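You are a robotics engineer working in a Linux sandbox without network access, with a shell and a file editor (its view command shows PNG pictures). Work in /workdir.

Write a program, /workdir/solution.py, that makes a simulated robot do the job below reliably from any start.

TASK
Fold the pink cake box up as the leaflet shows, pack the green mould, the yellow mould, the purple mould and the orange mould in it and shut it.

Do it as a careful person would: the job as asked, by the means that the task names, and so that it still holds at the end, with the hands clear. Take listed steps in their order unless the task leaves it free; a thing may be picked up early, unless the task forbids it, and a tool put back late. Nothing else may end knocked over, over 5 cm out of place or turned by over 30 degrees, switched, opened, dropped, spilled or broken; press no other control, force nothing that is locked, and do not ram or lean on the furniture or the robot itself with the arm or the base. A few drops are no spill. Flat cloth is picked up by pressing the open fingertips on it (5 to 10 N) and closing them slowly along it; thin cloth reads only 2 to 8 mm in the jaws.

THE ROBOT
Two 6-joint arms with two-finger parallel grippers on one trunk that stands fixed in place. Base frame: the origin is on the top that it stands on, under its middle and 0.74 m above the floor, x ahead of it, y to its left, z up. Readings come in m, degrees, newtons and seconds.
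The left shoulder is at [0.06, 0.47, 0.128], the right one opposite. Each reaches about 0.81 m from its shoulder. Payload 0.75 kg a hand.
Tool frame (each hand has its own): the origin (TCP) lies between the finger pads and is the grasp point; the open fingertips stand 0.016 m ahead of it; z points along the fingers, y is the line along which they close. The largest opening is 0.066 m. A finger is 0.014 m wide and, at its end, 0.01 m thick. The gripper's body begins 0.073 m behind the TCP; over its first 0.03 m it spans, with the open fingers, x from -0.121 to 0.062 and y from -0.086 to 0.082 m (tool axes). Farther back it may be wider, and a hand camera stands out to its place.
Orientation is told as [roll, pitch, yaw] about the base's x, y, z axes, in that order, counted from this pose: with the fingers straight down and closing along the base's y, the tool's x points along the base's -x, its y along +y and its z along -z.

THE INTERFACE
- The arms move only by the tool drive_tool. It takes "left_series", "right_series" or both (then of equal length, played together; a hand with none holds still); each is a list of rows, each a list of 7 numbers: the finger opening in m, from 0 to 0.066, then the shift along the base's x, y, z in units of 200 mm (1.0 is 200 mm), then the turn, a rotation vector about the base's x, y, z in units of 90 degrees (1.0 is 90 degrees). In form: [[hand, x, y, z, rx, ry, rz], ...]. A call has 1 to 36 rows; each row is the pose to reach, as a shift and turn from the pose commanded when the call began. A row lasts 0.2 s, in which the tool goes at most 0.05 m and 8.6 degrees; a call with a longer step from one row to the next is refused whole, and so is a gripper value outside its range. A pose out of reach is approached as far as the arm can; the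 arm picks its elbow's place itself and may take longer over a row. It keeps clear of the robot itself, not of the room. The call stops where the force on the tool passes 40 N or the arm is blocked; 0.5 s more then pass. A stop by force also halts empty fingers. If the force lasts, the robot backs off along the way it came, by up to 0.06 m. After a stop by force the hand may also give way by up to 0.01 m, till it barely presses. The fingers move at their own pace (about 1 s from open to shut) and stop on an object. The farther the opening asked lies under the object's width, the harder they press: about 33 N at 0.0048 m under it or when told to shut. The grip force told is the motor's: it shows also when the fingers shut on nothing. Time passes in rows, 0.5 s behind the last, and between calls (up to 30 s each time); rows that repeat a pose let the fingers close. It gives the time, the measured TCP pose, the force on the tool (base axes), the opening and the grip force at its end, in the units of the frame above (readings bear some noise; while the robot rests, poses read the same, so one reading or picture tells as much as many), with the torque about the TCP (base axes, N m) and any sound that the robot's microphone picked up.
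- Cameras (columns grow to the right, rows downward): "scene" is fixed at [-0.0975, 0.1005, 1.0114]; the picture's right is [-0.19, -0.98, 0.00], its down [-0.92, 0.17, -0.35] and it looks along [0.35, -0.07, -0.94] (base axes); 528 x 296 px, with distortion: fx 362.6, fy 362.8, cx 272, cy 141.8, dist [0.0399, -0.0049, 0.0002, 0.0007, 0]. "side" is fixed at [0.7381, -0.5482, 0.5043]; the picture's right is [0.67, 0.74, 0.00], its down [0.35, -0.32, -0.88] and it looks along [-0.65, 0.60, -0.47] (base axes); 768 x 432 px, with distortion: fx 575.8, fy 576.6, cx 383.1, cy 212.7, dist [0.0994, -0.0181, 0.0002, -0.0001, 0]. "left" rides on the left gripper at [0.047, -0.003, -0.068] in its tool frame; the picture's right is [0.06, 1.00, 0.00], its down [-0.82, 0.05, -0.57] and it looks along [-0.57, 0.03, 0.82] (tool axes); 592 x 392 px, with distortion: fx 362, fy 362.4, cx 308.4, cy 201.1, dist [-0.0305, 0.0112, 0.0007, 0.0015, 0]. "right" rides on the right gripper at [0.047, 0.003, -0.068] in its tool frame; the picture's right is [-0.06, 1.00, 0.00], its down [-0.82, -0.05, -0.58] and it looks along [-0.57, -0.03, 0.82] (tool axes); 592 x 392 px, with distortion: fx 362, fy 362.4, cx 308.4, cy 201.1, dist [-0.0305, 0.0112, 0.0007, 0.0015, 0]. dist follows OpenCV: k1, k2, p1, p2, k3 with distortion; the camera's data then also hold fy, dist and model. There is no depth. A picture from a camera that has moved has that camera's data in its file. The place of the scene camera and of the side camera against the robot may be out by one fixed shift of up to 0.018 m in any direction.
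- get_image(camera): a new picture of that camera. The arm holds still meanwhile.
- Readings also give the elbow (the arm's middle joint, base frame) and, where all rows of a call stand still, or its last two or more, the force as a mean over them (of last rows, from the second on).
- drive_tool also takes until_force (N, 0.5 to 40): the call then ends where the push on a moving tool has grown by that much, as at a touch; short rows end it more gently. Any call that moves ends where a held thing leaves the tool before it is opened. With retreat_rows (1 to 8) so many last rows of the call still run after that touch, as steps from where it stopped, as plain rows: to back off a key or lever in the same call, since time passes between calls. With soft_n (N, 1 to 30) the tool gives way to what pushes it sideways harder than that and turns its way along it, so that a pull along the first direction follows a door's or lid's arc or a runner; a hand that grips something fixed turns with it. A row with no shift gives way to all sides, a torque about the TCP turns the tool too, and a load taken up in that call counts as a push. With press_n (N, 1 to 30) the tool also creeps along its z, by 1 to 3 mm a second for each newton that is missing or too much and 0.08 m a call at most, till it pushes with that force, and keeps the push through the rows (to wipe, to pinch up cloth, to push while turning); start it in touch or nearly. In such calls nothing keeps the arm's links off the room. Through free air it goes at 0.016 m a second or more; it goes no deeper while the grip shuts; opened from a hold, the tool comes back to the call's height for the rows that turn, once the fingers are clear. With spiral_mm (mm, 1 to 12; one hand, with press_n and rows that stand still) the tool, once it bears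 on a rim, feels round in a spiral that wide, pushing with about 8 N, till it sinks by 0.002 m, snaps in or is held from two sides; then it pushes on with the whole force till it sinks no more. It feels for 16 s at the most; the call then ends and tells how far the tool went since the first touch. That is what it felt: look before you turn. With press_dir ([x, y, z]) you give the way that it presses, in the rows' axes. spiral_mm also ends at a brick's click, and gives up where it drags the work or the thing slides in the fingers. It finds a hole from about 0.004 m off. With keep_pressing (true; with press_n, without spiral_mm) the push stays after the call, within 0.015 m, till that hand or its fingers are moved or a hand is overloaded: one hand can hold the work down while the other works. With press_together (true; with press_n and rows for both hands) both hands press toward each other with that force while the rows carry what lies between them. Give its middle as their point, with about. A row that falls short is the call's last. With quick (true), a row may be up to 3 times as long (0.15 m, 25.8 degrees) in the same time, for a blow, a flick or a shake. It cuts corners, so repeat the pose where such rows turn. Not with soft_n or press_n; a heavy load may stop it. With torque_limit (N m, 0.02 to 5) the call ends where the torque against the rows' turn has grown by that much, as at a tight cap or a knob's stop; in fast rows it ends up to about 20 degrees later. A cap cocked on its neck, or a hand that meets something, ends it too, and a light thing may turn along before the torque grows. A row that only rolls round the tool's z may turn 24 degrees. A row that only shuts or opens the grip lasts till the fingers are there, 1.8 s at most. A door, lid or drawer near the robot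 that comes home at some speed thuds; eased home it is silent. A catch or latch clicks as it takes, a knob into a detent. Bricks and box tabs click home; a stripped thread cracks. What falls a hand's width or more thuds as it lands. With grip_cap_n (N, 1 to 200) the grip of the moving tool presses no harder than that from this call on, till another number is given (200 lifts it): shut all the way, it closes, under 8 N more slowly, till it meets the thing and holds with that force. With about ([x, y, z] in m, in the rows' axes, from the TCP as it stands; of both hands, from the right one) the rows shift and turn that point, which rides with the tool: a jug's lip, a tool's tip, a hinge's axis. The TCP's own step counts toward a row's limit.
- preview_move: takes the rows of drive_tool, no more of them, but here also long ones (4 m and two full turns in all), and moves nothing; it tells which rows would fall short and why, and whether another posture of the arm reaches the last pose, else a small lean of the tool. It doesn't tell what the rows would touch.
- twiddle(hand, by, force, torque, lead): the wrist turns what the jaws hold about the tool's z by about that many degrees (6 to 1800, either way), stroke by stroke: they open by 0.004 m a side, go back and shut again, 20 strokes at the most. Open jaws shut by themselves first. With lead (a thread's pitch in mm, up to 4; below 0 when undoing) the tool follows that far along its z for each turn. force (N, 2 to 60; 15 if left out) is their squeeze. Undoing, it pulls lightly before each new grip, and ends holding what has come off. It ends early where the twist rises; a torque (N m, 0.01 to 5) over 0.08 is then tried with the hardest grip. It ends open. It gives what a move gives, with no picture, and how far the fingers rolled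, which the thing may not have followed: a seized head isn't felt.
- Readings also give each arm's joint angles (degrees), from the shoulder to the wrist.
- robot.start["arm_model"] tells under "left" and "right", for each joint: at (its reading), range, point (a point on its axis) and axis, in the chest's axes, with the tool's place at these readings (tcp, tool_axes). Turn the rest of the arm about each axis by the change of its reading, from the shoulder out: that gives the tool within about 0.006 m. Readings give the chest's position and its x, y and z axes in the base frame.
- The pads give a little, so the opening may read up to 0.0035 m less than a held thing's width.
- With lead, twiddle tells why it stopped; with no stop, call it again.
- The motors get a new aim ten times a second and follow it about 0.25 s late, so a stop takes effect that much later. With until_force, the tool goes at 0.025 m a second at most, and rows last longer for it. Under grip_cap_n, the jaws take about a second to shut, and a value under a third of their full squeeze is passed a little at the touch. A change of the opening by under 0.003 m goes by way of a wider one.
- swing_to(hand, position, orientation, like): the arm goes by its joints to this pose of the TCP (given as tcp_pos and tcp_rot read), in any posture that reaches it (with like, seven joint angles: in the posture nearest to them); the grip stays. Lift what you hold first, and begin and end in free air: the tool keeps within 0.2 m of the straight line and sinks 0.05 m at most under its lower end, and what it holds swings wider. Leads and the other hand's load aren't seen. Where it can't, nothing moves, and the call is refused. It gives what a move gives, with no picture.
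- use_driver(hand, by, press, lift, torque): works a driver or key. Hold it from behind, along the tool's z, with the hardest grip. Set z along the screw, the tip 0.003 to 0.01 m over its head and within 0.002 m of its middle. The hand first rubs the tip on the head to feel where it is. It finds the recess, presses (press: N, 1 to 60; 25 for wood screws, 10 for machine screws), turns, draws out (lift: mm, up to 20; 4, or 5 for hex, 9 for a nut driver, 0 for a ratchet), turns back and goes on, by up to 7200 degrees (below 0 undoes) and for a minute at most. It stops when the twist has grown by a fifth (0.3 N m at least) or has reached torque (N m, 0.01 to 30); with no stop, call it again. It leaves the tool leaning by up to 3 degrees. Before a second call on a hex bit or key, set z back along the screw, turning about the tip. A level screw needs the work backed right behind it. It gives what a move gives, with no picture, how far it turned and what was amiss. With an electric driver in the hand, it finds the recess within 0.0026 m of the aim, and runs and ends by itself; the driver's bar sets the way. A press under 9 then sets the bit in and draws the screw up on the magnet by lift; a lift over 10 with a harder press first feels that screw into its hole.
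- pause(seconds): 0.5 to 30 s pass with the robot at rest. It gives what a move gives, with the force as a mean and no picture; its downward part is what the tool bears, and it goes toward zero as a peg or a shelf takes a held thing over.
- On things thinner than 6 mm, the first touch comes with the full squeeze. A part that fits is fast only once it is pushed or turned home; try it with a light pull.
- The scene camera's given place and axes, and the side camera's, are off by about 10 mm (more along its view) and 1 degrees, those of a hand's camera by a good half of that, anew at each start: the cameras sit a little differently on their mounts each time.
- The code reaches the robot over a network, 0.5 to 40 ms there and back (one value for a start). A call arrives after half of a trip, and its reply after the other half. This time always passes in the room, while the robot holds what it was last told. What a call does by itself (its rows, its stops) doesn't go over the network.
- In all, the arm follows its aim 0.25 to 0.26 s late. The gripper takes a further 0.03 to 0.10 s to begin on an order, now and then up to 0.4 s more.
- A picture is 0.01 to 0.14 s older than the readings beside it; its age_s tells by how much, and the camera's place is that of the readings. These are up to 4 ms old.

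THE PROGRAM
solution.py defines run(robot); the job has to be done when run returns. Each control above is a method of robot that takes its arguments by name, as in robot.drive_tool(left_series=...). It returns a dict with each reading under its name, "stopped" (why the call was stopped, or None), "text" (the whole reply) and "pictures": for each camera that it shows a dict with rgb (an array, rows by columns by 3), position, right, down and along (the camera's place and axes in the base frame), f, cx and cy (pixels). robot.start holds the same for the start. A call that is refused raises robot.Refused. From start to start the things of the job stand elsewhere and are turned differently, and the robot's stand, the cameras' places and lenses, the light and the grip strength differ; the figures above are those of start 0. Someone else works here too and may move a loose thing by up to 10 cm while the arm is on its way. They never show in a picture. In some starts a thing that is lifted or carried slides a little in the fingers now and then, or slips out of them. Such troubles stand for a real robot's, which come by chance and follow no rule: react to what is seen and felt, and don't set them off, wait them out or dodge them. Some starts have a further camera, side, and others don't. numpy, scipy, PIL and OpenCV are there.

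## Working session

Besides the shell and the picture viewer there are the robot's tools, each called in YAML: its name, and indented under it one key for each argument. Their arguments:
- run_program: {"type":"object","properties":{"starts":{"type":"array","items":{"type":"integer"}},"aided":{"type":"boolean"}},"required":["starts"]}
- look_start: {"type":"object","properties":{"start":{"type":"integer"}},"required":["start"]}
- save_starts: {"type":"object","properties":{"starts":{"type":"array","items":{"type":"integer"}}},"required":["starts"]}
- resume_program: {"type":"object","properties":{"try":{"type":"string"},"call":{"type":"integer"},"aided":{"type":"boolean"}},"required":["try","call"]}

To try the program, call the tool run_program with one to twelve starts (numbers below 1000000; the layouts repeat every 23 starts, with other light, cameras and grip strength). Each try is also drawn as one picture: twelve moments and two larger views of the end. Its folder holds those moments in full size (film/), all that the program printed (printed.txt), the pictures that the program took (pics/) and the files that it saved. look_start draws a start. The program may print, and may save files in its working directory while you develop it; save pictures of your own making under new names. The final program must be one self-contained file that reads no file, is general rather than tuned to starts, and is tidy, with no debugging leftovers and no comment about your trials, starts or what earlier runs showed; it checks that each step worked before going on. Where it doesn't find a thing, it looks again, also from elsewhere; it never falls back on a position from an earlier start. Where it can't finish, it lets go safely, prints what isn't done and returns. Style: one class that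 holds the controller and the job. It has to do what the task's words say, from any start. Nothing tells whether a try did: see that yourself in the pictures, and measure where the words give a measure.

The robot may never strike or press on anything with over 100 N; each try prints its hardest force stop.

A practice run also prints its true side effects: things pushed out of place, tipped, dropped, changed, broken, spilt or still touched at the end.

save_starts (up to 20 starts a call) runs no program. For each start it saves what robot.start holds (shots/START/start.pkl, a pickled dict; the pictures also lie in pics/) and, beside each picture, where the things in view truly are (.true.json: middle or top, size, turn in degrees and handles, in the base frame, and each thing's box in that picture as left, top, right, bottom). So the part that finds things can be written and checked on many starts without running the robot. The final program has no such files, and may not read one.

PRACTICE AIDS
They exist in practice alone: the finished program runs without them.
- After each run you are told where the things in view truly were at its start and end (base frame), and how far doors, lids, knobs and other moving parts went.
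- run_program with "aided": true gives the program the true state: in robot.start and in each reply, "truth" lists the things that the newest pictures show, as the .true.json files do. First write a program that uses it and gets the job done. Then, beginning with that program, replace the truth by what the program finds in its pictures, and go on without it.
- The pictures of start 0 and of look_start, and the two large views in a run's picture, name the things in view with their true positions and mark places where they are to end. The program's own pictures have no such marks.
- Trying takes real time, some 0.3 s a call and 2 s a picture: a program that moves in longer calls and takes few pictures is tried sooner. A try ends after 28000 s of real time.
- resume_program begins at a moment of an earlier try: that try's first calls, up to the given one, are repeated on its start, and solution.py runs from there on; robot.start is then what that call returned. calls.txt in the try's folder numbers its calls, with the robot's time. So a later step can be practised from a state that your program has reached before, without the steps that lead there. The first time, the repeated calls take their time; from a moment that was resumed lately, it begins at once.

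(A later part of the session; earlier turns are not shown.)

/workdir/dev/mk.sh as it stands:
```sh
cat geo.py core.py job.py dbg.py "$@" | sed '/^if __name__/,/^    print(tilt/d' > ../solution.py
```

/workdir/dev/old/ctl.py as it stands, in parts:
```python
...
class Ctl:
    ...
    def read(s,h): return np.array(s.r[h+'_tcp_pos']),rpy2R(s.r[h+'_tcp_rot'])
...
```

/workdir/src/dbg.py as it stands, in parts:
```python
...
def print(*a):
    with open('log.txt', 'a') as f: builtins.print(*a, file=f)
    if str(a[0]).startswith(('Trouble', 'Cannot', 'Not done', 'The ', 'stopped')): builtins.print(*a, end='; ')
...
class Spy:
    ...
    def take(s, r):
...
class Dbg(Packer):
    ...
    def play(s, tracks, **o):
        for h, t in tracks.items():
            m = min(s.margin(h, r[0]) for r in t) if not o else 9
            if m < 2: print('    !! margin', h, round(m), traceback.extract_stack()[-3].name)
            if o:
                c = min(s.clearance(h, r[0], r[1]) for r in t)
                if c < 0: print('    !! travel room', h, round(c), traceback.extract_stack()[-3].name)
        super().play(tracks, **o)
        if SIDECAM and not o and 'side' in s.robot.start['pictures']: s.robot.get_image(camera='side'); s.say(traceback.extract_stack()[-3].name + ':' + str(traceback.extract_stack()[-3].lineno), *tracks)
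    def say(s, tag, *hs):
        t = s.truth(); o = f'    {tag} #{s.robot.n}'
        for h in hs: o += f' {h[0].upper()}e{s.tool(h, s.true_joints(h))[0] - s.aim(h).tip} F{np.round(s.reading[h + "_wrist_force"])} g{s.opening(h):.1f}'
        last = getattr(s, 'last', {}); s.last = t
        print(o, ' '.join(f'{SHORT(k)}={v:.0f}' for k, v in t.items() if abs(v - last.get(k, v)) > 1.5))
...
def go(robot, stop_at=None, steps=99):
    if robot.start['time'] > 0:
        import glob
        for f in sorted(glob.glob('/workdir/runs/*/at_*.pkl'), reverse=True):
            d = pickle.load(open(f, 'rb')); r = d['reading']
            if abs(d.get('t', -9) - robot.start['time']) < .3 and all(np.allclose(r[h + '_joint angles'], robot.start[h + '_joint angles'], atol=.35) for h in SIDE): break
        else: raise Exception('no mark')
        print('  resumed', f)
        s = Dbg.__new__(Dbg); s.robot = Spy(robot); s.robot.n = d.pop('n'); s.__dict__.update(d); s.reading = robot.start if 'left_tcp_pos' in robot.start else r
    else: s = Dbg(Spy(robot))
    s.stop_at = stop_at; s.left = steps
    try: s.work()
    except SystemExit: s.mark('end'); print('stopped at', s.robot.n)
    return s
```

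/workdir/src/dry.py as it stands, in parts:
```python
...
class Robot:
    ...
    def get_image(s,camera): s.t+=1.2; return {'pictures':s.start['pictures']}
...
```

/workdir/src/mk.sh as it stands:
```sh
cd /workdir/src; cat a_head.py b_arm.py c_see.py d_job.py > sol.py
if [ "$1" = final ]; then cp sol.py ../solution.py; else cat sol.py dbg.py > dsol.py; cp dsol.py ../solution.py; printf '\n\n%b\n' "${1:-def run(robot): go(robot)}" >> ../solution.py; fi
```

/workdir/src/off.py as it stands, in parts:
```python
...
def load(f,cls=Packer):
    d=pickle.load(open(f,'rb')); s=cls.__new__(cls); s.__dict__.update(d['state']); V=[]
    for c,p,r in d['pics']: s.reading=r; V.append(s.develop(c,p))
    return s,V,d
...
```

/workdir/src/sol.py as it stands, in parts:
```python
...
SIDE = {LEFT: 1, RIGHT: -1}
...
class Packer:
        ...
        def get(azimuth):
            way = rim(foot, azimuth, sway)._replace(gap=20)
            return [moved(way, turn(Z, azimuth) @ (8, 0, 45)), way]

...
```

resume_program:
  try: "063_start9"
  call: 180
  aided: true

```text
start 9: the program crashed; ended at 453 s after 0 calls; force stops 0; side effects: cake box front is still touched; picture: runs/065_start9/film.png
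truly, at the start (base frame, m): pink cake box middle [0.29, 0.056, 0.002], turned 105.0 degrees; mould middle [0.124, 0.333, 0.021], turned -166.0 degrees; pink cake box inside top [0.287, 0.055, 0.003], turned 105.0 degrees; mould middle [0.042, 0.313, 0.021], turned -159.0 degrees; mould middle [0.143, 0.251, 0.021], turned -152.0 degrees; mould middle [0.062, 0.231, 0.021], turned -145.0 degrees; pink cake box right inner wall middle [0.239, 0.248, 0.002], turned to 0.0 degrees (shut 90.0, open 0.0); pink cake box right front ear middle [0.335, 0.201, 0.002], turned to -0.0 degrees (shut 90.0, open 0.0); pink cake box right wall top middle [0.247, 0.218, 0.002], turned to -0.0 degrees (shut 90.0, open 0.0); pink cake box left inner wall middle [0.342, -0.136, 0.002], turned to -0.0 degrees (shut 90.0, open 0.0); pink cake box right outer wall middle [0.255, 0.188, 0.002], turned to -0.0 degrees (shut 90.0, open 0.0); pink cake box left wall top middle [0.334, -0.106, 0.002], turned to -0.0 degrees (shut 90.0, open 0.0); small white board middle [0.093, 0.282, 0.005], turned -166.0 degrees; pink cake box left outer wall middle [0.326, -0.076, 0.002], turned to -0.0 degrees (shut 90.0, open 0.0); pink cake box right back ear middle [0.179, 0.159, 0.002], turned to 0.0 degrees (shut 90.0, open 0.0)
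truly, at the end (base frame, m): pink cake box middle [0.267, 0.003, 0.002], turned 91.0 degrees; mould middle [0.124, 0.332, 0.02], turned -167.0 degrees; pink cake box inside top [0.263, 0.003, 0.003], turned 91.0 degrees; mould middle [0.042, 0.313, 0.02], turned -160.0 degrees; mould middle [0.143, 0.251, 0.02], turned -153.0 degrees; mould middle [0.062, 0.231, 0.02], turned -146.0 degrees; pink cake box front wall middle [0.322, 0.004, 0.029], turned to 88.2 degrees (shut 90.0, open 0.0); pink cake box right front ear middle [0.296, 0.109, 0.029], turned to 88.5 degrees (shut 90.0, open 0.0); pink cake box right outer wall middle [0.265, 0.131, 0.021], turned to 44.9 degrees (shut 90.0, open 0.0); pink cake box right back ear middle [0.229, 0.11, 0.032], turned to 83.3 degrees (shut 90.0, open 0.0); pink cake box right wall top middle [0.264, 0.152, 0.044], turned to 31.4 degrees (shut 90.0, open 0.0); pink cake box right inner wall middle [0.264, 0.159, 0.075], turned to 1.4 degrees (shut 90.0, open 0.0); pink cake box back wall middle [0.207, 0.002, 0.029], turned to 78.3 degrees (shut 90.0, open 0.0); pink cake box lid middle [0.192, 0.002, 0.108], turned to 0.7 degrees (shut 90.0, open 0.0); pink cake box right lid wing middle [0.19, 0.119, 0.109], turned to 0.9 degrees (shut 90.0, open 0.0); pink cake box left front ear middle [0.301, -0.101, 0.029], turned to 91.1 degrees (shut 90.0, open 0.0)
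truly, parts that move: pink cake box right inner wall turns from 90 (shut) to 0 (open) degrees: 0 at the start, 0 to 12.7 on the way, 1.4 at the end; pink cake box right front ear turns from 90 (shut) to 0 (open) degrees: -0 at the start, -26.5 to 156.6 on the way, 88.5 at the end; pink cake box right wall top turns from 90 (shut) to 0 (open) degrees: -0 at the start, -0 to 66.9 on the way, 31.4 at the end; pink cake box left inner wall turns from 90 (shut) to 0 (open) degrees: -0 at the start, -0 to 14.6 on the way, 1.5 at the end; pink cake box right outer wall turns from 90 (shut) to 0 (open) degrees: -0 at the start, -0.1 to 90.6 on the way, 44.9 at the end; pink cake box left wall top turns from 90 (shut) to 0 (open) degrees: -0 at the start, -0 to 66.2 on the way, 30.9 at the end; pink cake box left outer wall turns from 90 (shut) to 0 (open) degrees: -0 at the start, -0 to 90.7 on the way, 90.7 at the end; pink cake box right back ear turns from 90 (shut) to 0 (open) degrees: 0 at the start, -64.1 to 146.8 on the way, 83.3 at the end
Traceback (most recent call last):
  File "solution.py", line 1586, in run
    def run(robot): globals().update(VERBOSE=True, SIDECAM=True); go(robot, steps=1)
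                                                                  ~~^^^^^^^^^^^^^^^^
  File "solution.py", line 1576, in go
    else: raise Exception('no mark')
          ^^^^^^^^^^^^^^^^^^^^^^^^^^
Exception: no mark
```

```bash
cd /workdir/runs; cat 064_start0/log.txt | cut -c1-220; sed -n '170,186p' 063_start9/calls.txt; head -3 065_start9/calls.txt; tail -5 065_start9/calls.txt; ls 064_start0/pics | tr '\n' ' '; ls 065_start9 065_start9/pics
```

```text
  resumed /workdir/runs/063_start0/at_back_wall_folded.pkl
back_wall_folded #71
    tight fold_back right margin 37@16 room 1@0
    tight fingertip left margin 29@0 room 11@0
  look4 0.63 t235 (276 -114 -2) err[1.2 0.8 0.4] back=96[64] lid=0[46] tuck=1[-23] be+=-23 be-=-15[1]
back_ear-_folded #100
stopped at 100
170 434.0 s get_image
171 438.2 s drive_tool
172 439.9 s drive_tool
173 441.2 s drive_tool
174 443.1 s drive_tool
175 447.1 s drive_tool
176 449.0 s drive_tool
177 449.7 s drive_tool
178 453.1 s drive_tool
179 453.1 s get_image
180 453.1 s get_image
181 457.5 s drive_tool
182 460.4 s drive_tool
183 461.7 s drive_tool
184 464.8 s drive_tool
185 464.8 s get_image
186 464.9 s get_image
1 0.9 s swing_to
2 2.3 s drive_tool
3 3.0 s swing_to
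176 448.6 s drive_tool
177 449.4 s drive_tool
178 452.7 s drive_tool
179 452.7 s get_image
180 452.8 s get_image
091_scene.json 091_scene.png 123_left.json 123_left.png 125_right.json 125_right.png 126_scene.json 126_scene.png 065_start9:
calls.txt
film
film.png
pics
printed.txt
solution.py

065_start9/pics:
216_scene.json
216_scene.png
```

View /workdir/runs/065_start9/film.png

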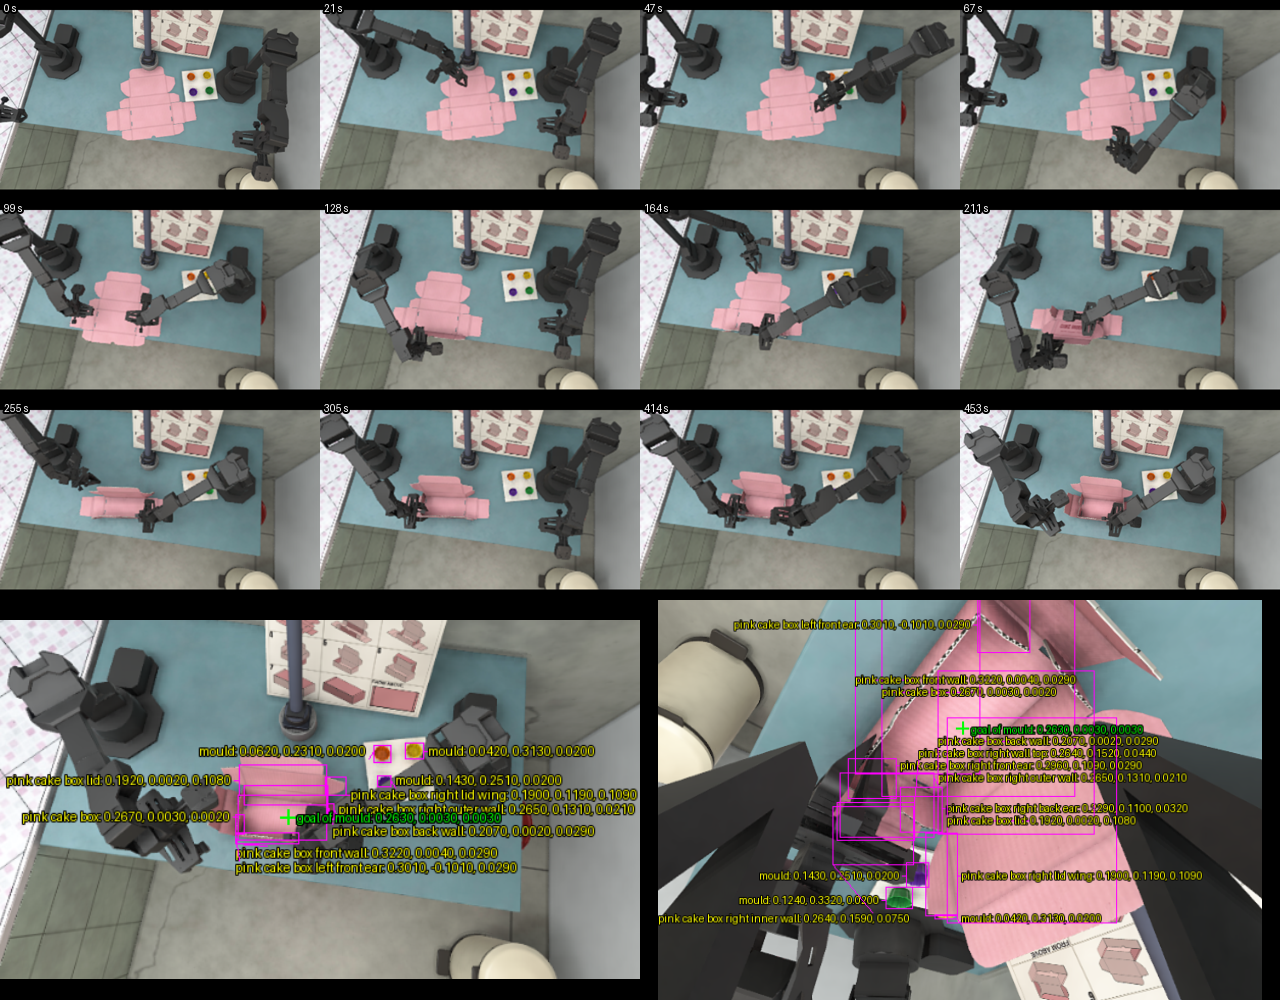

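```bash
cd /workdir/src; export OMP_NUM_THREADS=1; python3 - <<'E'
def sub(f,a,b,n=1):
    s=open(f).read(); assert s.count(a)>=1,(f,a); open(f,'w').write(s.replace(a,b) if n==0 else s.replace(a,b,n))
sub('dbg.py',"if SIDECAM and not o and 'side' in s.robot.start['pictures']: s.robot.get_image(camera='side'); s.say(","if SIDECAM and not o: s.shoot(); s.say(")
sub('dbg.py',"    def say(s, tag, *hs):","""    def shoot(s):
        try: r = s.robot.take(s.robot.rb.get_image(camera=s.eye))
        except s.robot.Refused: s.eye = 'scene'; return s.shoot()
        s.robot.n += 1; cv2.imwrite(f's{s.robot.n}.png', r['pictures'][s.eye]['rgb'][..., ::-1])
    eye = 'side'
    def say(s, tag, *hs):""")
s=open('dbg.py').read(); a=s.index("        for f in sorted(glob"); b=s.index("        print('  resumed', f)")
s=s[:a]+'''        def far(f):
            d = pickle.load(open(f, 'rb')); r = d['reading']
            return abs(d.get('t', -9) - robot.start['time']) / 2 + max(abs(np.subtract(r[h + '_joint angles'], robot.start[h + '_joint angles'])).max() for h in SIDE)
        f = min(sorted(glob.glob('/workdir/runs/*/at_*.pkl')), key=far); d = pickle.load(open(f, 'rb')); r = d['reading']; assert far(f) < 3
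'''+s[b:]
open('dbg.py','w').write(s)
E
sh mk.sh "def run(robot): globals().update(VERBOSE=True, SIDECAM=True); go(robot, steps=1)"; cat ../tmp/mm.py
```

```text
import sys,cv2,numpy as np,os
# usage: mm.py out ncol width files...
out,nc,w=sys.argv[1],int(sys.argv[2]),int(sys.argv[3])
ims=[]
for f in sys.argv[4:]:
    im=cv2.imread(f); h=int(im.shape[0]*w/im.shape[1])
    im=cv2.resize(im,(w,h),interpolation=cv2.INTER_AREA if w<im.shape[1] else cv2.INTER_CUBIC)
    cv2.putText(im,os.path.basename(f)[:-4],(4,14),0,0.5,(0,255,255),1)
    ims.append(im)
H=max(i.shape[0] for i in ims)
ims=[np.pad(i,((0,H-i.shape[0]),(0,0),(0,0))) for i in ims]
while len(ims)%nc: ims.append(np.zeros_like(ims[0]))
cv2.imwrite(out,np.vstack([np.hstack(ims[i:i+nc]) for i in range(0,len(ims),nc)]))
```

resume_program:
  try: "063_start0"
  call: 71
  aided: true

```text
start 0: the program ran to its end; ended at 236 s after 47 calls; force stops 0; side effects: none; picture: runs/066_start0/film.png
truly, at the start (base frame, m): pink cake box middle [0.222, -0.044, 0.002], turned 75.0 degrees; mould middle [0.104, 0.311, 0.02], turned -109.0 degrees; pink cake box inside top [0.218, -0.043, 0.003], turned 75.0 degrees; mould middle [0.077, 0.231, 0.02], turned -102.0 degrees; mould middle [0.184, 0.284, 0.02], turned -95.0 degrees; mould middle [0.157, 0.204, 0.02], turned -88.0 degrees; pink cake box right front ear middle [0.333, 0.059, 0.002], turned to -0.0 degrees (shut 90.0, open 0.0); pink cake box right outer wall middle [0.258, 0.088, 0.002], turned to -0.0 degrees (shut 90.0, open 0.0); pink cake box front wall middle [0.301, -0.065, 0.002], turned to -0.0 degrees (shut 90.0, open 0.0); pink cake box right wall top middle [0.266, 0.118, 0.002], turned to 0.0 degrees (shut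 90.0, open 0.0); pink cake box right inner wall middle [0.274, 0.148, 0.002], turned to 0.0 degrees (shut 90.0, open 0.0); pink cake box right back ear middle [0.178, 0.101, 0.002], turned to 0.0 degrees (shut 90.0, open 0.0); pink cake box back wall middle [0.143, -0.023, 0.002], turned to -0.0 degrees (shut 90.0, open 0.0); pink cake box left front ear middle [0.267, -0.189, 0.002], turned to -0.0 degrees (shut 90.0, open 0.0); pink cake box right lid wing middle [0.095, 0.111, 0.002], turned to 0.0 degrees (shut 90.0, open 0.0); pink cake box left outer wall middle [0.187, -0.176, 0.002], turned to -0.0 degrees (shut 90.0, open 0.0)
truly, at the end (base frame, m): pink cake box middle [0.259, -0.115, 0.002], turned 87.0 degrees; mould middle [0.104, 0.311, 0.02], turned -109.0 degrees; pink cake box inside top [0.255, -0.115, 0.003], turned 87.0 degrees; mould middle [0.077, 0.231, 0.02], turned -102.0 degrees; mould middle [0.184, 0.284, 0.02], turned -95.0 degrees; mould middle [0.157, 0.204, 0.02], turned -88.0 degrees; pink cake box tuck flap middle [0.244, -0.114, 0.176], turned to -21.1 degrees (shut 90.0, open 0.0); pink cake box right lid wing middle [0.227, 0.004, 0.105], turned to 0.1 degrees (shut 90.0, open 0.0); pink cake box left lid wing middle [0.213, -0.23, 0.105], turned to 0.1 degrees (shut 90.0, open 0.0); pink cake box right front ear middle [0.328, 0.009, 0.028], turned to -12.2 degrees (shut 90.0, open 0.0); pink cake box left front ear middle [0.313, -0.247, 0.028], turned to -12.0 degrees (shut 90.0, open 0.0); pink cake box lid middle [0.22, -0.113, 0.104], turned to 34.8 degrees (shut 90.0, open 0.0); pink cake box front wall middle [0.316, -0.119, 0.029], turned to 84.8 degrees (shut 90.0, open 0.0); pink cake box right outer wall middle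 [0.268, 0.021, 0.003], turned to 3.1 degrees (shut 90.0, open 0.0); pink cake box right wall top middle [0.269, 0.052, 0.005], turned to 1.1 degrees (shut 90.0, open 0.0); pink cake box right inner wall middle [0.271, 0.083, 0.008], turned to 1.1 degrees (shut 90.0, open 0.0)
truly, parts that move: pink cake box right front ear turns from 90 (shut) to 0 (open) degrees: -0 at the start, -12.3 to -0 on the way, -12.2 at the end; pink cake box right outer wall turns from 90 (shut) to 0 (open) degrees: -0 at the start, -0.1 to 5.7 on the way, 3.1 at the end; pink cake box front wall turns from 90 (shut) to 0 (open) degrees: -0 at the start, -0 to 91.8 on the way, 84.8 at the end; pink cake box right wall top turns from 90 (shut) to 0 (open) degrees: 0 at the start, 0 to 2.1 on the way, 1.1 at the end; pink cake box right inner wall turns from 90 (shut) to 0 (open) degrees: 0 at the start, 0 to 1.7 on the way, 1.1 at the end; pink cake box right back ear turns from 90 (shut) to 0 (open) degrees: 0 at the start, -18.3 to 5 on the way, -6.1 at the end; pink cake box back wall turns from 90 (shut) to 0 (open) degrees: -0 at the start, -0.1 to 144.3 on the way, 81 at the end; pink cake box left front ear turns from 90 (shut) to 0 (open) degrees: -0 at the start, -12.1 to -0 on the way, -12 at the end
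stopped at 118;
```

```bash
cd /workdir/runs/066_start0; cat log.txt | cut -c1-220; python3 ../../tmp/mm.py ../../tmp/m0.png 3 520 $(ls s*.png | sort -V | sed -n '8,16p')
```

```text
  resumed /workdir/runs/064_start0/at_back_wall_folded.pkl
back_wall_folded #71
    tight fold_back right margin 37@16 room 1@0
    pinch_wall:950 #75 Le[-1.3 -1.2  1.9] F[ 1. -2.  4.] g29.8 
    pinch_wall:951 #77 Le[-2.2 -0.  -2.6] F[1. 0. 3.] g2.6 x=281
    pinch_wall:952 #79 Le[-1.9 -0.3 -2.6] F[-5.  9.  2.] g2.6 
    fold_back:1099 #81 Le[ 1.1  0.6 -1. ] F[  8. -12.   0.] g2.5 front=80 i+=2 o+=5 x=287 y=-98 tilt=25
    fold_back:1101 #83 Re[-2.1 -0.   0.8] F[-5.  5. -3.] g65.8 wing+=3
    fold_back:1102 #85 Le[9.6 5.6 2.6] F[-7. 15.  3.] g2.4 front=92 back=2 x=294 y=-115 tilt=6
    withdraw:435 #87 Le[3.3 1.  0.1] F[ 4. -3.  3.] g29.8 front=88
    withdraw:436 #89 Le[2.  2.1 1. ] F[ 11. -16.  -0.] g29.8 y=-113
    press_down:934 #92 Le[1.5 0.  0.1] F[ 1. -1. 15.] g0.0 o+=6 back=4 be+=5
    fold_back:1106 #94 Re[-3.1  0.8 -2.1] F[-2. -2. -6.] g14.2 front=86 tuck=4 lid=14 wing+=1 be+=2 x=305 yaw=1
    fold_back:1107 #96 Re[-3.1  0.9 -2. ] F[ 1. -1.  2.] g3.0 lid=12
    fold_back:1110 #98 Re[-9.2 10.3  6. ] F[-12.  -1.   3.] g2.0 o+=-0 tuck=-48 lid=80 tilt=0
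    lift:440 #100 Le[1.7 1.2 0.3] F[-1.  1. -6.] g0.0 o+=2 lid=76 x=308 y=-117
    tight fingertip left margin 29@0 room 11@0
    press_down:934 #103 Le[17.7 -5.6 25.9] F[ 6. -4. 30.] g0.0 o+=0 tuck=-43 lid=24 back=138 be+=-1 x=285 y=-119 yaw=-4
    lift:440 #106 Le[ 1.8 -0.1  0. ] F[ 0.  0. -6.] g0.0 o+=3 lid=31 back=133 be+=-6 x=282 y=-116
    fold_back:1117 #109 Re[-0.1  0.4  1.2] F[6. 7. 2.] g1.9 be-=-6 tuck=-21 lid=35 back=81 x=258 y=-114
    withdraw:435 #111 Re[0.2 0.  1.2] F[-0.  2.  1.] g29.9 
    withdraw:436 #113 Re[ 0.6 -1.1  0.1] F[-1.  1. -5.] g29.9 
  look4 0.73 t236 (261 -115 -3) err[ 1.7  0.4 -0.1] back=99[81] lid=0[35] tuck=15[-21] be+=-12 be-=-9[-6]
back_ear-_folded #118
stopped at 118
```

View /workdir/tmp/m0.png

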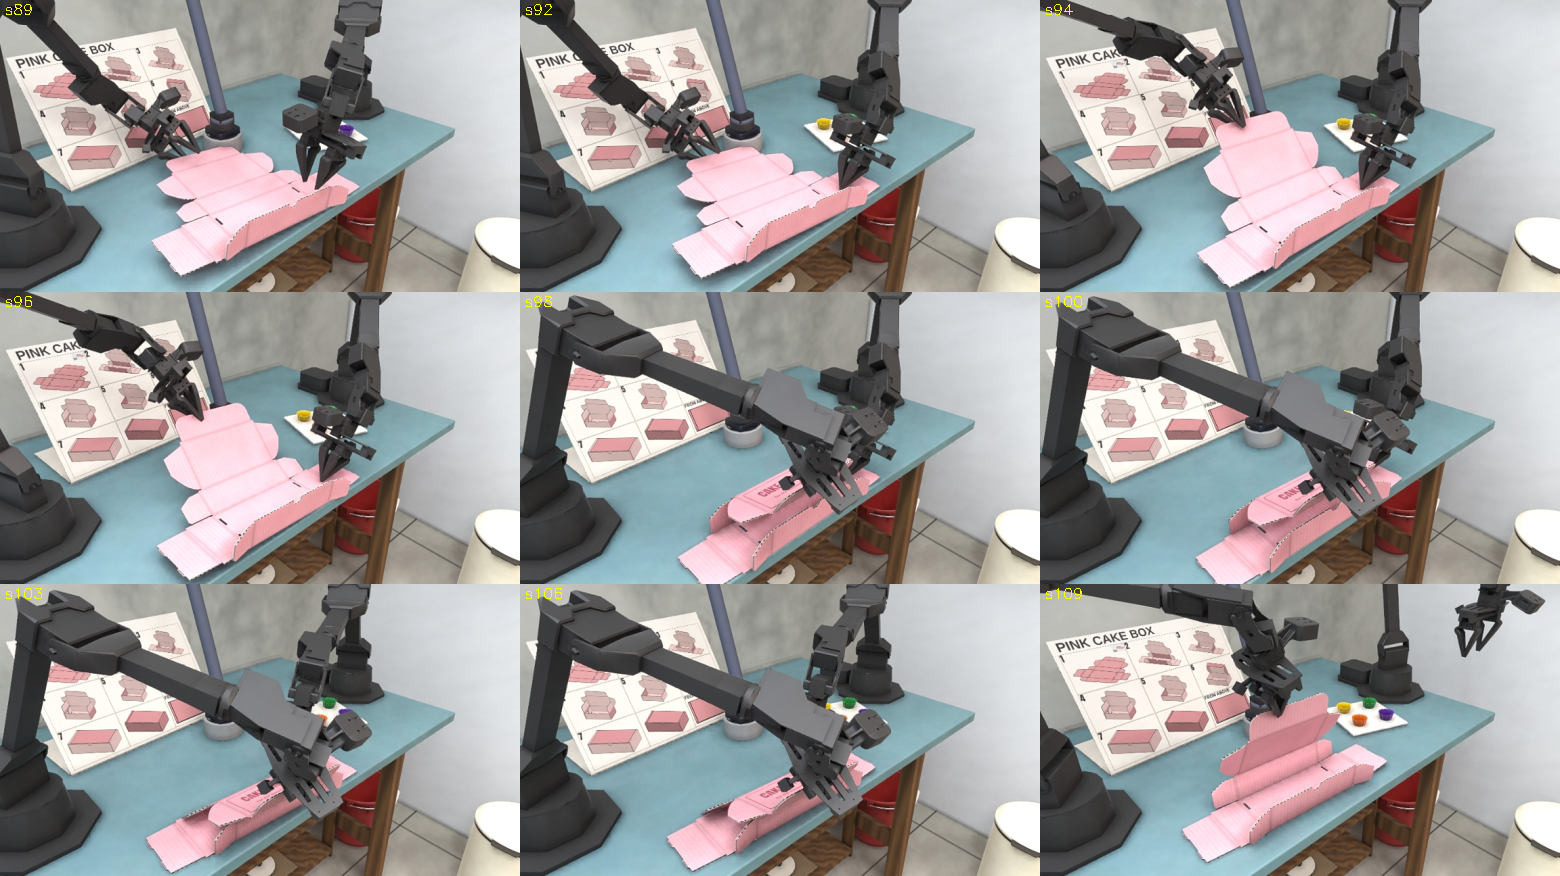

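resume_program:
  try: "063_start9"
  call: 180
  aided: true

```text
start 9: the program ran to its end; ended at 564 s after 76 calls; force stops 0; side effects: cake box front is still touched; picture: runs/067_start9/film.png
truly, at the start (base frame, m): pink cake box middle [0.29, 0.056, 0.002], turned 105.0 degrees; mould middle [0.124, 0.333, 0.021], turned -166.0 degrees; pink cake box inside top [0.287, 0.055, 0.003], turned 105.0 degrees; mould middle [0.042, 0.313, 0.021], turned -159.0 degrees; mould middle [0.143, 0.251, 0.021], turned -152.0 degrees; mould middle [0.062, 0.231, 0.021], turned -145.0 degrees; pink cake box right inner wall middle [0.239, 0.248, 0.002], turned to 0.0 degrees (shut 90.0, open 0.0); pink cake box right front ear middle [0.335, 0.201, 0.002], turned to -0.0 degrees (shut 90.0, open 0.0); pink cake box right wall top middle [0.247, 0.218, 0.002], turned to -0.0 degrees (shut 90.0, open 0.0); pink cake box left inner wall middle [0.342, -0.136, 0.002], turned to -0.0 degrees (shut 90.0, open 0.0); pink cake box right outer wall middle [0.255, 0.188, 0.002], turned to -0.0 degrees (shut 90.0, open 0.0); pink cake box left wall top middle [0.334, -0.106, 0.002], turned to -0.0 degrees (shut 90.0, open 0.0); small white board middle [0.093, 0.282, 0.005], turned -166.0 degrees; pink cake box left outer wall middle [0.326, -0.076, 0.002], turned to -0.0 degrees (shut 90.0, open 0.0); pink cake box right back ear middle [0.179, 0.159, 0.002], turned to 0.0 degrees (shut 90.0, open 0.0)
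truly, at the end (base frame, m): pink cake box middle [0.27, 0.003, 0.002], turned 91.0 degrees; mould middle [0.124, 0.332, 0.02], turned -167.0 degrees; pink cake box inside top [0.266, 0.003, 0.003], turned 91.0 degrees; mould middle [0.042, 0.313, 0.02], turned -160.0 degrees; mould middle [0.143, 0.251, 0.02], turned -153.0 degrees; mould middle [0.062, 0.231, 0.02], turned -146.0 degrees; pink cake box front wall middle [0.325, 0.004, 0.029], turned to 88.5 degrees (shut 90.0, open 0.0); pink cake box right front ear middle [0.298, 0.109, 0.029], turned to 88.4 degrees (shut 90.0, open 0.0); pink cake box right outer wall middle [0.267, 0.131, 0.021], turned to 44.7 degrees (shut 90.0, open 0.0); pink cake box right back ear middle [0.235, 0.11, 0.03], turned to 83.2 degrees (shut 90.0, open 0.0); pink cake box right wall top middle [0.266, 0.152, 0.044], turned to 31.2 degrees (shut 90.0, open 0.0); pink cake box right inner wall middle [0.266, 0.159, 0.074], turned to 1.3 degrees (shut 90.0, open 0.0); pink cake box back wall middle [0.214, 0.002, 0.03], turned to 86.2 degrees (shut 90.0, open 0.0); pink cake box lid middle [0.209, 0.001, 0.11], turned to 0.6 degrees (shut 90.0, open 0.0); pink cake box right lid wing middle [0.206, 0.119, 0.111], turned to 0.8 degrees (shut 90.0, open 0.0); pink cake box left front ear middle [0.304, -0.101, 0.029], turned to 89.5 degrees (shut 90.0, open 0.0)
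truly, parts that move: pink cake box right inner wall turns from 90 (shut) to 0 (open) degrees: 0 at the start, 0 to 1.4 on the way, 1.3 at the end; pink cake box right front ear turns from 90 (shut) to 0 (open) degrees: -0 at the start, -0 to 88.5 on the way, 88.4 at the end; pink cake box right wall top turns from 90 (shut) to 0 (open) degrees: -0 at the start, -0 to 31.4 on the way, 31.2 at the end; pink cake box left inner wall turns from 90 (shut) to 0 (open) degrees: -0 at the start, -0 to 111.7 on the way, 93.5 at the end; pink cake box right outer wall turns from 90 (shut) to 0 (open) degrees: -0 at the start, -0 to 44.9 on the way, 44.7 at the end; pink cake box left wall top turns from 90 (shut) to 0 (open) degrees: -0 at the start, -0 to 99.1 on the way, 86.8 at the end; pink cake box left outer wall turns from 90 (shut) to 0 (open) degrees: -0 at the start, -0 to 90.5 on the way, 89.5 at the end; pink cake box right back ear turns from 90 (shut) to 0 (open) degrees: 0 at the start, 0 to 83.3 on the way, 83.2 at the end
stopped at 256;
```

```bash
cd /workdir/runs/067_start9; cat log.txt | cut -c1-200; ls s*.png | sort -V | tr '\n' ' '; python3 ../../tmp/mm.py ../../tmp/m0.png 3 520 $(ls s*.png | sort -V | sed -n '3,11p')
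```

```text
  resumed /workdir/runs/063_start9/at_side_wall-_locked.pkl
side_wall-_locked #180
    straighten_back:1134 #183 Re[-0.4 -0.3 -0.7] F[-5. -7. -3.] g0.0 
    straighten_back:1135 #185 Re[ 0.3 -0.9 -0.2] F[-1. -0. -6.] g0.0 
  look14 0.78 t463 (270 4 1) err[ 2.7  0.8 -0. ] back=88
    tight roll_side right margin 37@13 room 4@13
    roll_side:1234 #191 Re[ 1.2 -1.3  0.8] F[ -7. -12.  -0.] g65.4 i-=10 be-=90
    roll_side:1235 #193 Re[1.1 0.1 1.4] F[-4. -8.  3.] g38.6 i-=47 top-=99
    roll_side:1237 #196 Re[0.7 3.9 3.8] F[-1. -2.  6.] g30.9 i-=60
    roll_side:1238 #198 Re[1.2 2.7 8.9] F[4. 7. 5.] g12.9 i-=112 top-=68
    roll_side:1240 #200 Re[ 1.8 -0.3  4.9] F[-3. -6. -1.] g13.2 
    roll_side:1242 #202 Re[ 2.5 -0.7  4.7] F[ 0. -1. -1.] g13.9 i-=109 top-=71
    roll_side:1242 #204 Re[3.  0.1 6.3] F[-2. -4.  0.] g16.3 top-=70 x=268
    roll_side:1242 #206 Re[3.6 0.5 6. ] F[-3. -6. -0.] g18.8 
    roll_side:1243 #208 Re[3.3 0.1 6.9] F[-1. -2. -2.] g39.6 
    roll_side:1244 #210 Re[ 1.5 -0.5  1. ] F[-6. -9. -2.] g39.6 
  look15 0.79 t501 (270 4 1) err[ 2.2  1.2 -0.4] be-=83[90] o-=90 top-=80[70] i-=100[109]
    press_down:934 #216 Re[0.2 0.3 0.7] F[ 2.  2. 21.] g0.0 
    lift:440 #219 Re[ 0.  -0.4  0.1] F[-0. -2. -6.] g0.0 
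  look16 0.79 t513 (270 4 1) err[ 2.4  1.1 -0.4] top-=80[70] i-=100[108]
    tight roll_side right margin 37@13 room 4@13
    roll_side:1234 #225 Re[-0.3  0.3 -0.3] F[ -7. -10.  -2.] g66.2 
    roll_side:1235 #227 Re[ 1.8 -0.7 -1. ] F[ -6. -11.   0.] g40.4 i-=81
    roll_side:1237 #230 Re[ 0.6 -1.1 -0.8] F[ 0. -0.  3.] g29.4 i-=89 top-=79
    roll_side:1238 #232 Re[3.  1.3 3. ] F[6. 9. 0.] g14.1 i-=112 top-=68 o-=90
    roll_side:1240 #234 Re[ 1.6 -0.4  0.7] F[ -9. -14.   4.] g15.1 i-=110 top-=70
    roll_side:1242 #236 Re[ 2.5 -0.5 -0.1] F[-6. -9.  4.] g15.4 
    roll_side:1242 #238 Re[ 3.1 -0.7 -2.8] F[-4. -7.  1.] g16.7 i-=103 top-=77
    roll_side:1242 #240 Re[ 2.8 -0.9 -3. ] F[-5. -8.  0.] g19.6 i-=101
    roll_side:1243 #242 Re[ 2.7 -1.1 -2.9] F[-4. -7. -0.] g40.5 
    roll_side:1244 #244 Re[ 0.4 -0.3 -2.8] F[-1. -1. -5.] g40.5 
  look17 0.77 t551 (272 4 1) err[ 2.2  0.8 -0.6]
    NOTE #249 heard: click, click
    press_down:934 #250 Re[ 0.3  1.6 -0.9] F[ 2.  2. 19.] g0.2 i-=95 top-=86
    lift:440 #253 Re[-0.5 -0.1  0. ] F[-0. -1. -5.] g0.2 
  look18 0.76 t564 (272 4 1) err[2.2 0.9 0.4] top-=79[87] i-=99[94]
side_wall+_locked #256
stopped at 256
s183.png s185.png s191.png s193.png s196.png s198.png s200.png s202.png s204.png s206.png s208.png s210.png s216.png s219.png s225.png s227.png s230.png s232.png s234.png s236.png s238.png s240.png s242.png s244.png s250.png s253.png 
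```

```bash
cd /workdir/runs/067_start9; python3 - <<'E'
import cv2,numpy as np
ims=[]
for n in (191,193,196,198,200,208,210,216,232):
    im=cv2.imread(f's{n}.png'); print(im.shape); im=cv2.resize(im[130:370,220:540],None,fx=1.6,fy=1.6,interpolation=cv2.INTER_CUBIC); cv2.putText(im,str(n),(4,14),0,.5,(0,255,255),1); ims.append(im)
cv2.imwrite('../../tmp/m0.png',np.vstack([np.hstack(ims[i:i+3]) for i in (0,3,6)]))
E
```

```text
(432, 768, 3)
(432, 768, 3)
(432, 768, 3)
(432, 768, 3)
(432, 768, 3)
(432, 768, 3)
(432, 768, 3)
(432, 768, 3)
(432, 768, 3)
```

View /workdir/tmp/m0.png

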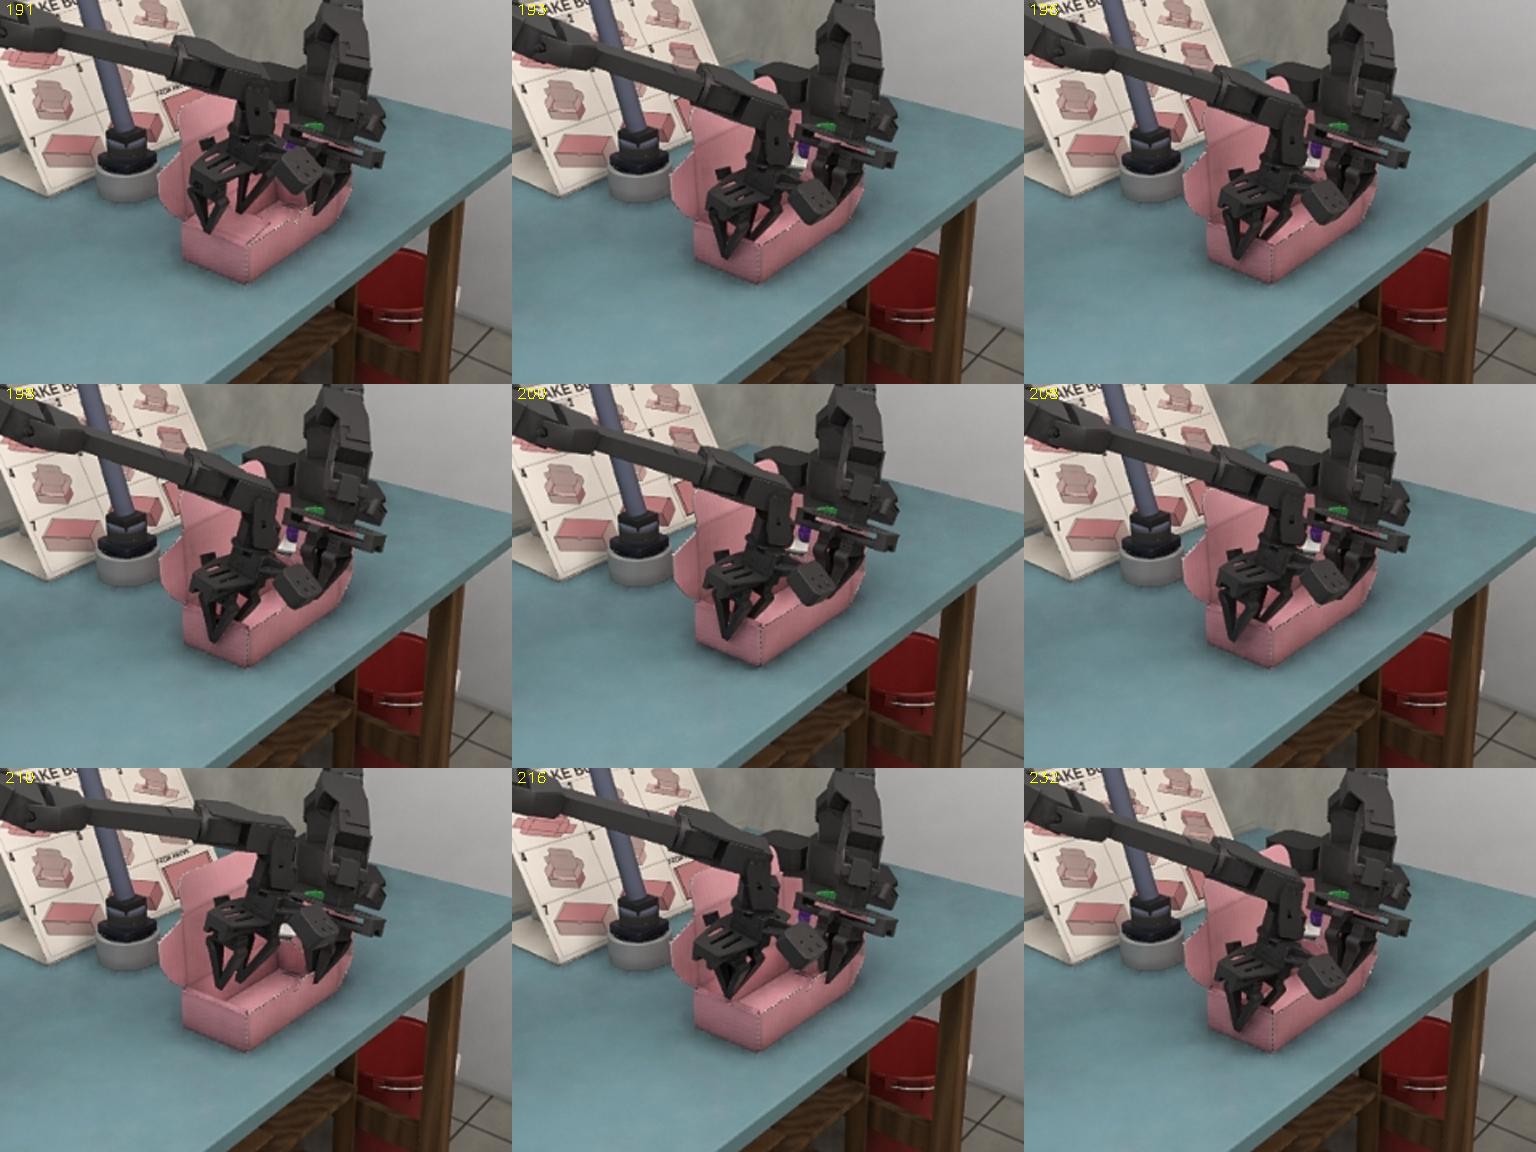

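```bash
cd /workdir/runs/066_start0; python3 - <<'E'
import cv2,numpy as np
ims=[]
for n in (85,94,100,103):
    im=cv2.imread(f's{n}.png'); im=cv2.resize(im[130:430,180:580],None,fx=1.8,fy=1.8,interpolation=cv2.INTER_CUBIC); cv2.putText(im,str(n),(4,14),0,.5,(0,255,255),1); ims.append(im)
cv2.imwrite('../../tmp/m0.png',np.vstack([np.hstack(ims[i:i+2]) for i in (0,2)]))
E
cd ..; grep -l "back=1[45]" */printed.txt | tail -5; grep -n "def fold_back" -A42 ../dev/job.py | cut -c1-220
```

```text
053_start11/printed.txt
```

View /workdir/tmp/m0.png

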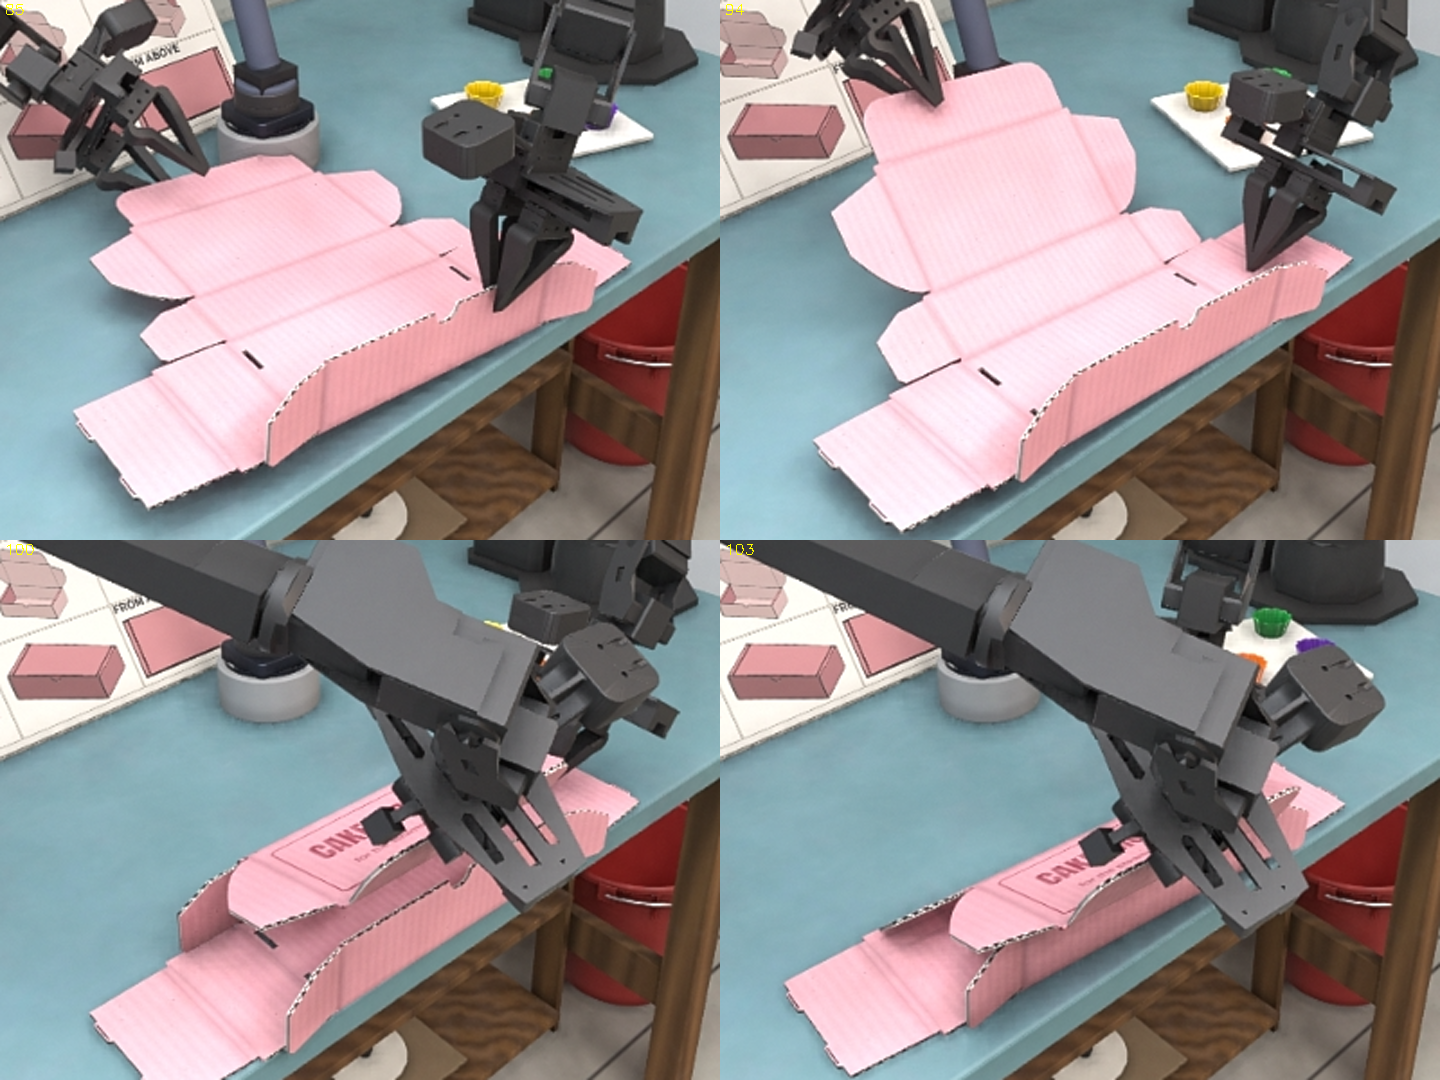

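```bash
cd /workdir/runs; cat 053_start11/printed.txt | cut -c1-200 | head -60; grep -n "def " ../dev/job.py | cut -c1-100 | head -40
```

```text
    lid right (-32, -20) (31, 5, 'leaflet') !!
grabbed t=66 Le[-2.2  0.7 -1.4] F[ 2. -2.  6.] g2.6 | box 300 -122 y0 t0 front=89.1
tipped t=68 Le[ 1.3  1.  -1.8] F[ 10. -10.  -1.] g2.6 | box 304 -103 y0 t25 front=80.9 outer+=4.3 top+=1.9 inner+=1.5 bear+=1.1
rests t=72 Re[-0.5 -1.5 -0.4] F[-4.  4. -3.] g65.8 | box 305 -121 y1 t7 lid=1.3 front=87.7 outer+=0.7 back=1.5
held t=77 Le[0.5 0.6 0.5] F[-0. -2. 19.] g0.0 | box 306 -121 y2 t3 outer+=3.3 lid=4.7 bear+=2.6 back=6.0 wing+=1.3
MARK rests 39
swept t=80 Re[-4.4  0.8  0.8] F[-2.  0. -6.] g13.6 | box 307 -121 y2 t4 tuck=3.7 bear+=1.4 lid=13.1
pinched t=81 Re[-8.1  0.6 -2.2] F[-2. -1.  4.] g2.1 | box 306 -121 y2 t3 tuck=1.2 lid=11.6
MARK lid 41
mid t=84 Re[2.3 1.1 5. ] F[-8. -4.  1.] g1.9 | box 306 -121 y2 t1 outer+=0.9 tuck=-3.5 lid=10.1
top t=86 Re[0.6 0.  8. ] F[-10.  -5.   5.] g1.9 | box 306 -121 y2 t0 outer+=-0.1 tuck=-32.2 bear+=-3.5 lid=13.9
MARK top 43
unheld t=88 Re[1.  0.  7.6] F[-6. -3.  4.] g1.9 | box 306 -121 y1 t0 bear+=-6.6 lid=12.6
pressed t=96 Le[ 1.1 -2.8 14.6] F[ 1. -3. 20.] g0.0 Re[ 3.8 -2.4  6. ] F[-4. -3.  3.] g1.9 | box 307 -123 y1 t0 tuck=-31.0 bear+=-18.2 back=145.4 lid=4.7
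look back t=122 | box 279 -122 y2 t0 back=92.8 bear-=-27.2 lid=1.5 tuck=-11.7
MARK back 58
3:    def yaw(s): return np.degrees(np.arctan2(s.B[1,0],s.B[0,0]))
4:    def drag(s,c,yaw,N=6):
7:            def make(x,y,t,roll):
17:    def to_edge(s):
19:    def scoop(s,F,end,a,g,depth=20,**k):
21:    def front_wall(s,top=149,r=40):
22:        def make(lean,pinch):
32:    def grab_front(s,h,P=8,a=89,y=50,sides=(-1,1),then=lambda w:[]):
34:        def make(side,lean,y): F=s.HG(54.1,y*k,(1,0),side=side*k,lean=-lean*k); return [F.on(75,a
37:    def back_wall(s,top=150,lag=30,z=22):
38:        def make(lean,pinch):
40:            def on(a): b=a-lag*max(0,a-110)/(top-110); return F.wp(161*cosd(a)+22*cosd(b),1.5+161
43:        def tipped(w): return arc(*w[:2],s.W(0,229,0),s.B[:,0],-24)
52:    def shift(s,h,c,yaw):
55:    def let_go(s,h):
57:    def ear_way(s,name,k,az,lean,rho,top=160):
64:    def ear(s,name,k):
69:    def flap(s,th,ta,ia,d,off=1.5):
73:    def flap_up(s,k):
75:        def make(x,lean):
77:            def P(th,ta):
84:    def roll(s,k):
86:        def make(x,lean):
88:            def P(th,ta): r,z,a=s.flap(th,ta,ta,28); return F.wp(r+10,z,0,64,-1)
89:            def D(a,t,out,ta=100,f=0): r,z,a=s.flap(90,ta,a-90-ta,47); return F.wp(r,z,t,min(64,(
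98:    def nudge(s,k,to=88.5):
100:        def make(lean,fwd):
105:    def at(s,name,x,y,z=1.5,**ang):
107:    def home(s,k):
109:    def grab_side(s,h,P=10):
111:        def make(side,lean,x): F=s.HG(x,104.8*k,(0,k),side=side*k,lean=lean*k); return [F.on(75,
114:    def tuck(s,h,top=120,rest=10):
116:        def make(side,gam):
117:            def on(t,g,out=0): p,Q=s.at('tuck',-251,78*k,tuck=t); Q=Q@frame([sind(gam),-k*cosd(g
121:    def wing(s,k,top=148):
123:        def make(side,lean):
124:            def on(x,y,g=44): p,Q=s.at('lid',-170,k*(97+y),1.5+x-g/2); return p,Q@frame([cosd(le
128:    def pack(s,m,i,h=L):
130:        def rim(c,az,sway,lean): return c+Rz(az)@[.0175,0,.007+.006*sind(sway)],Rz(az)@turn([1,0
131:        def put(*o):
```

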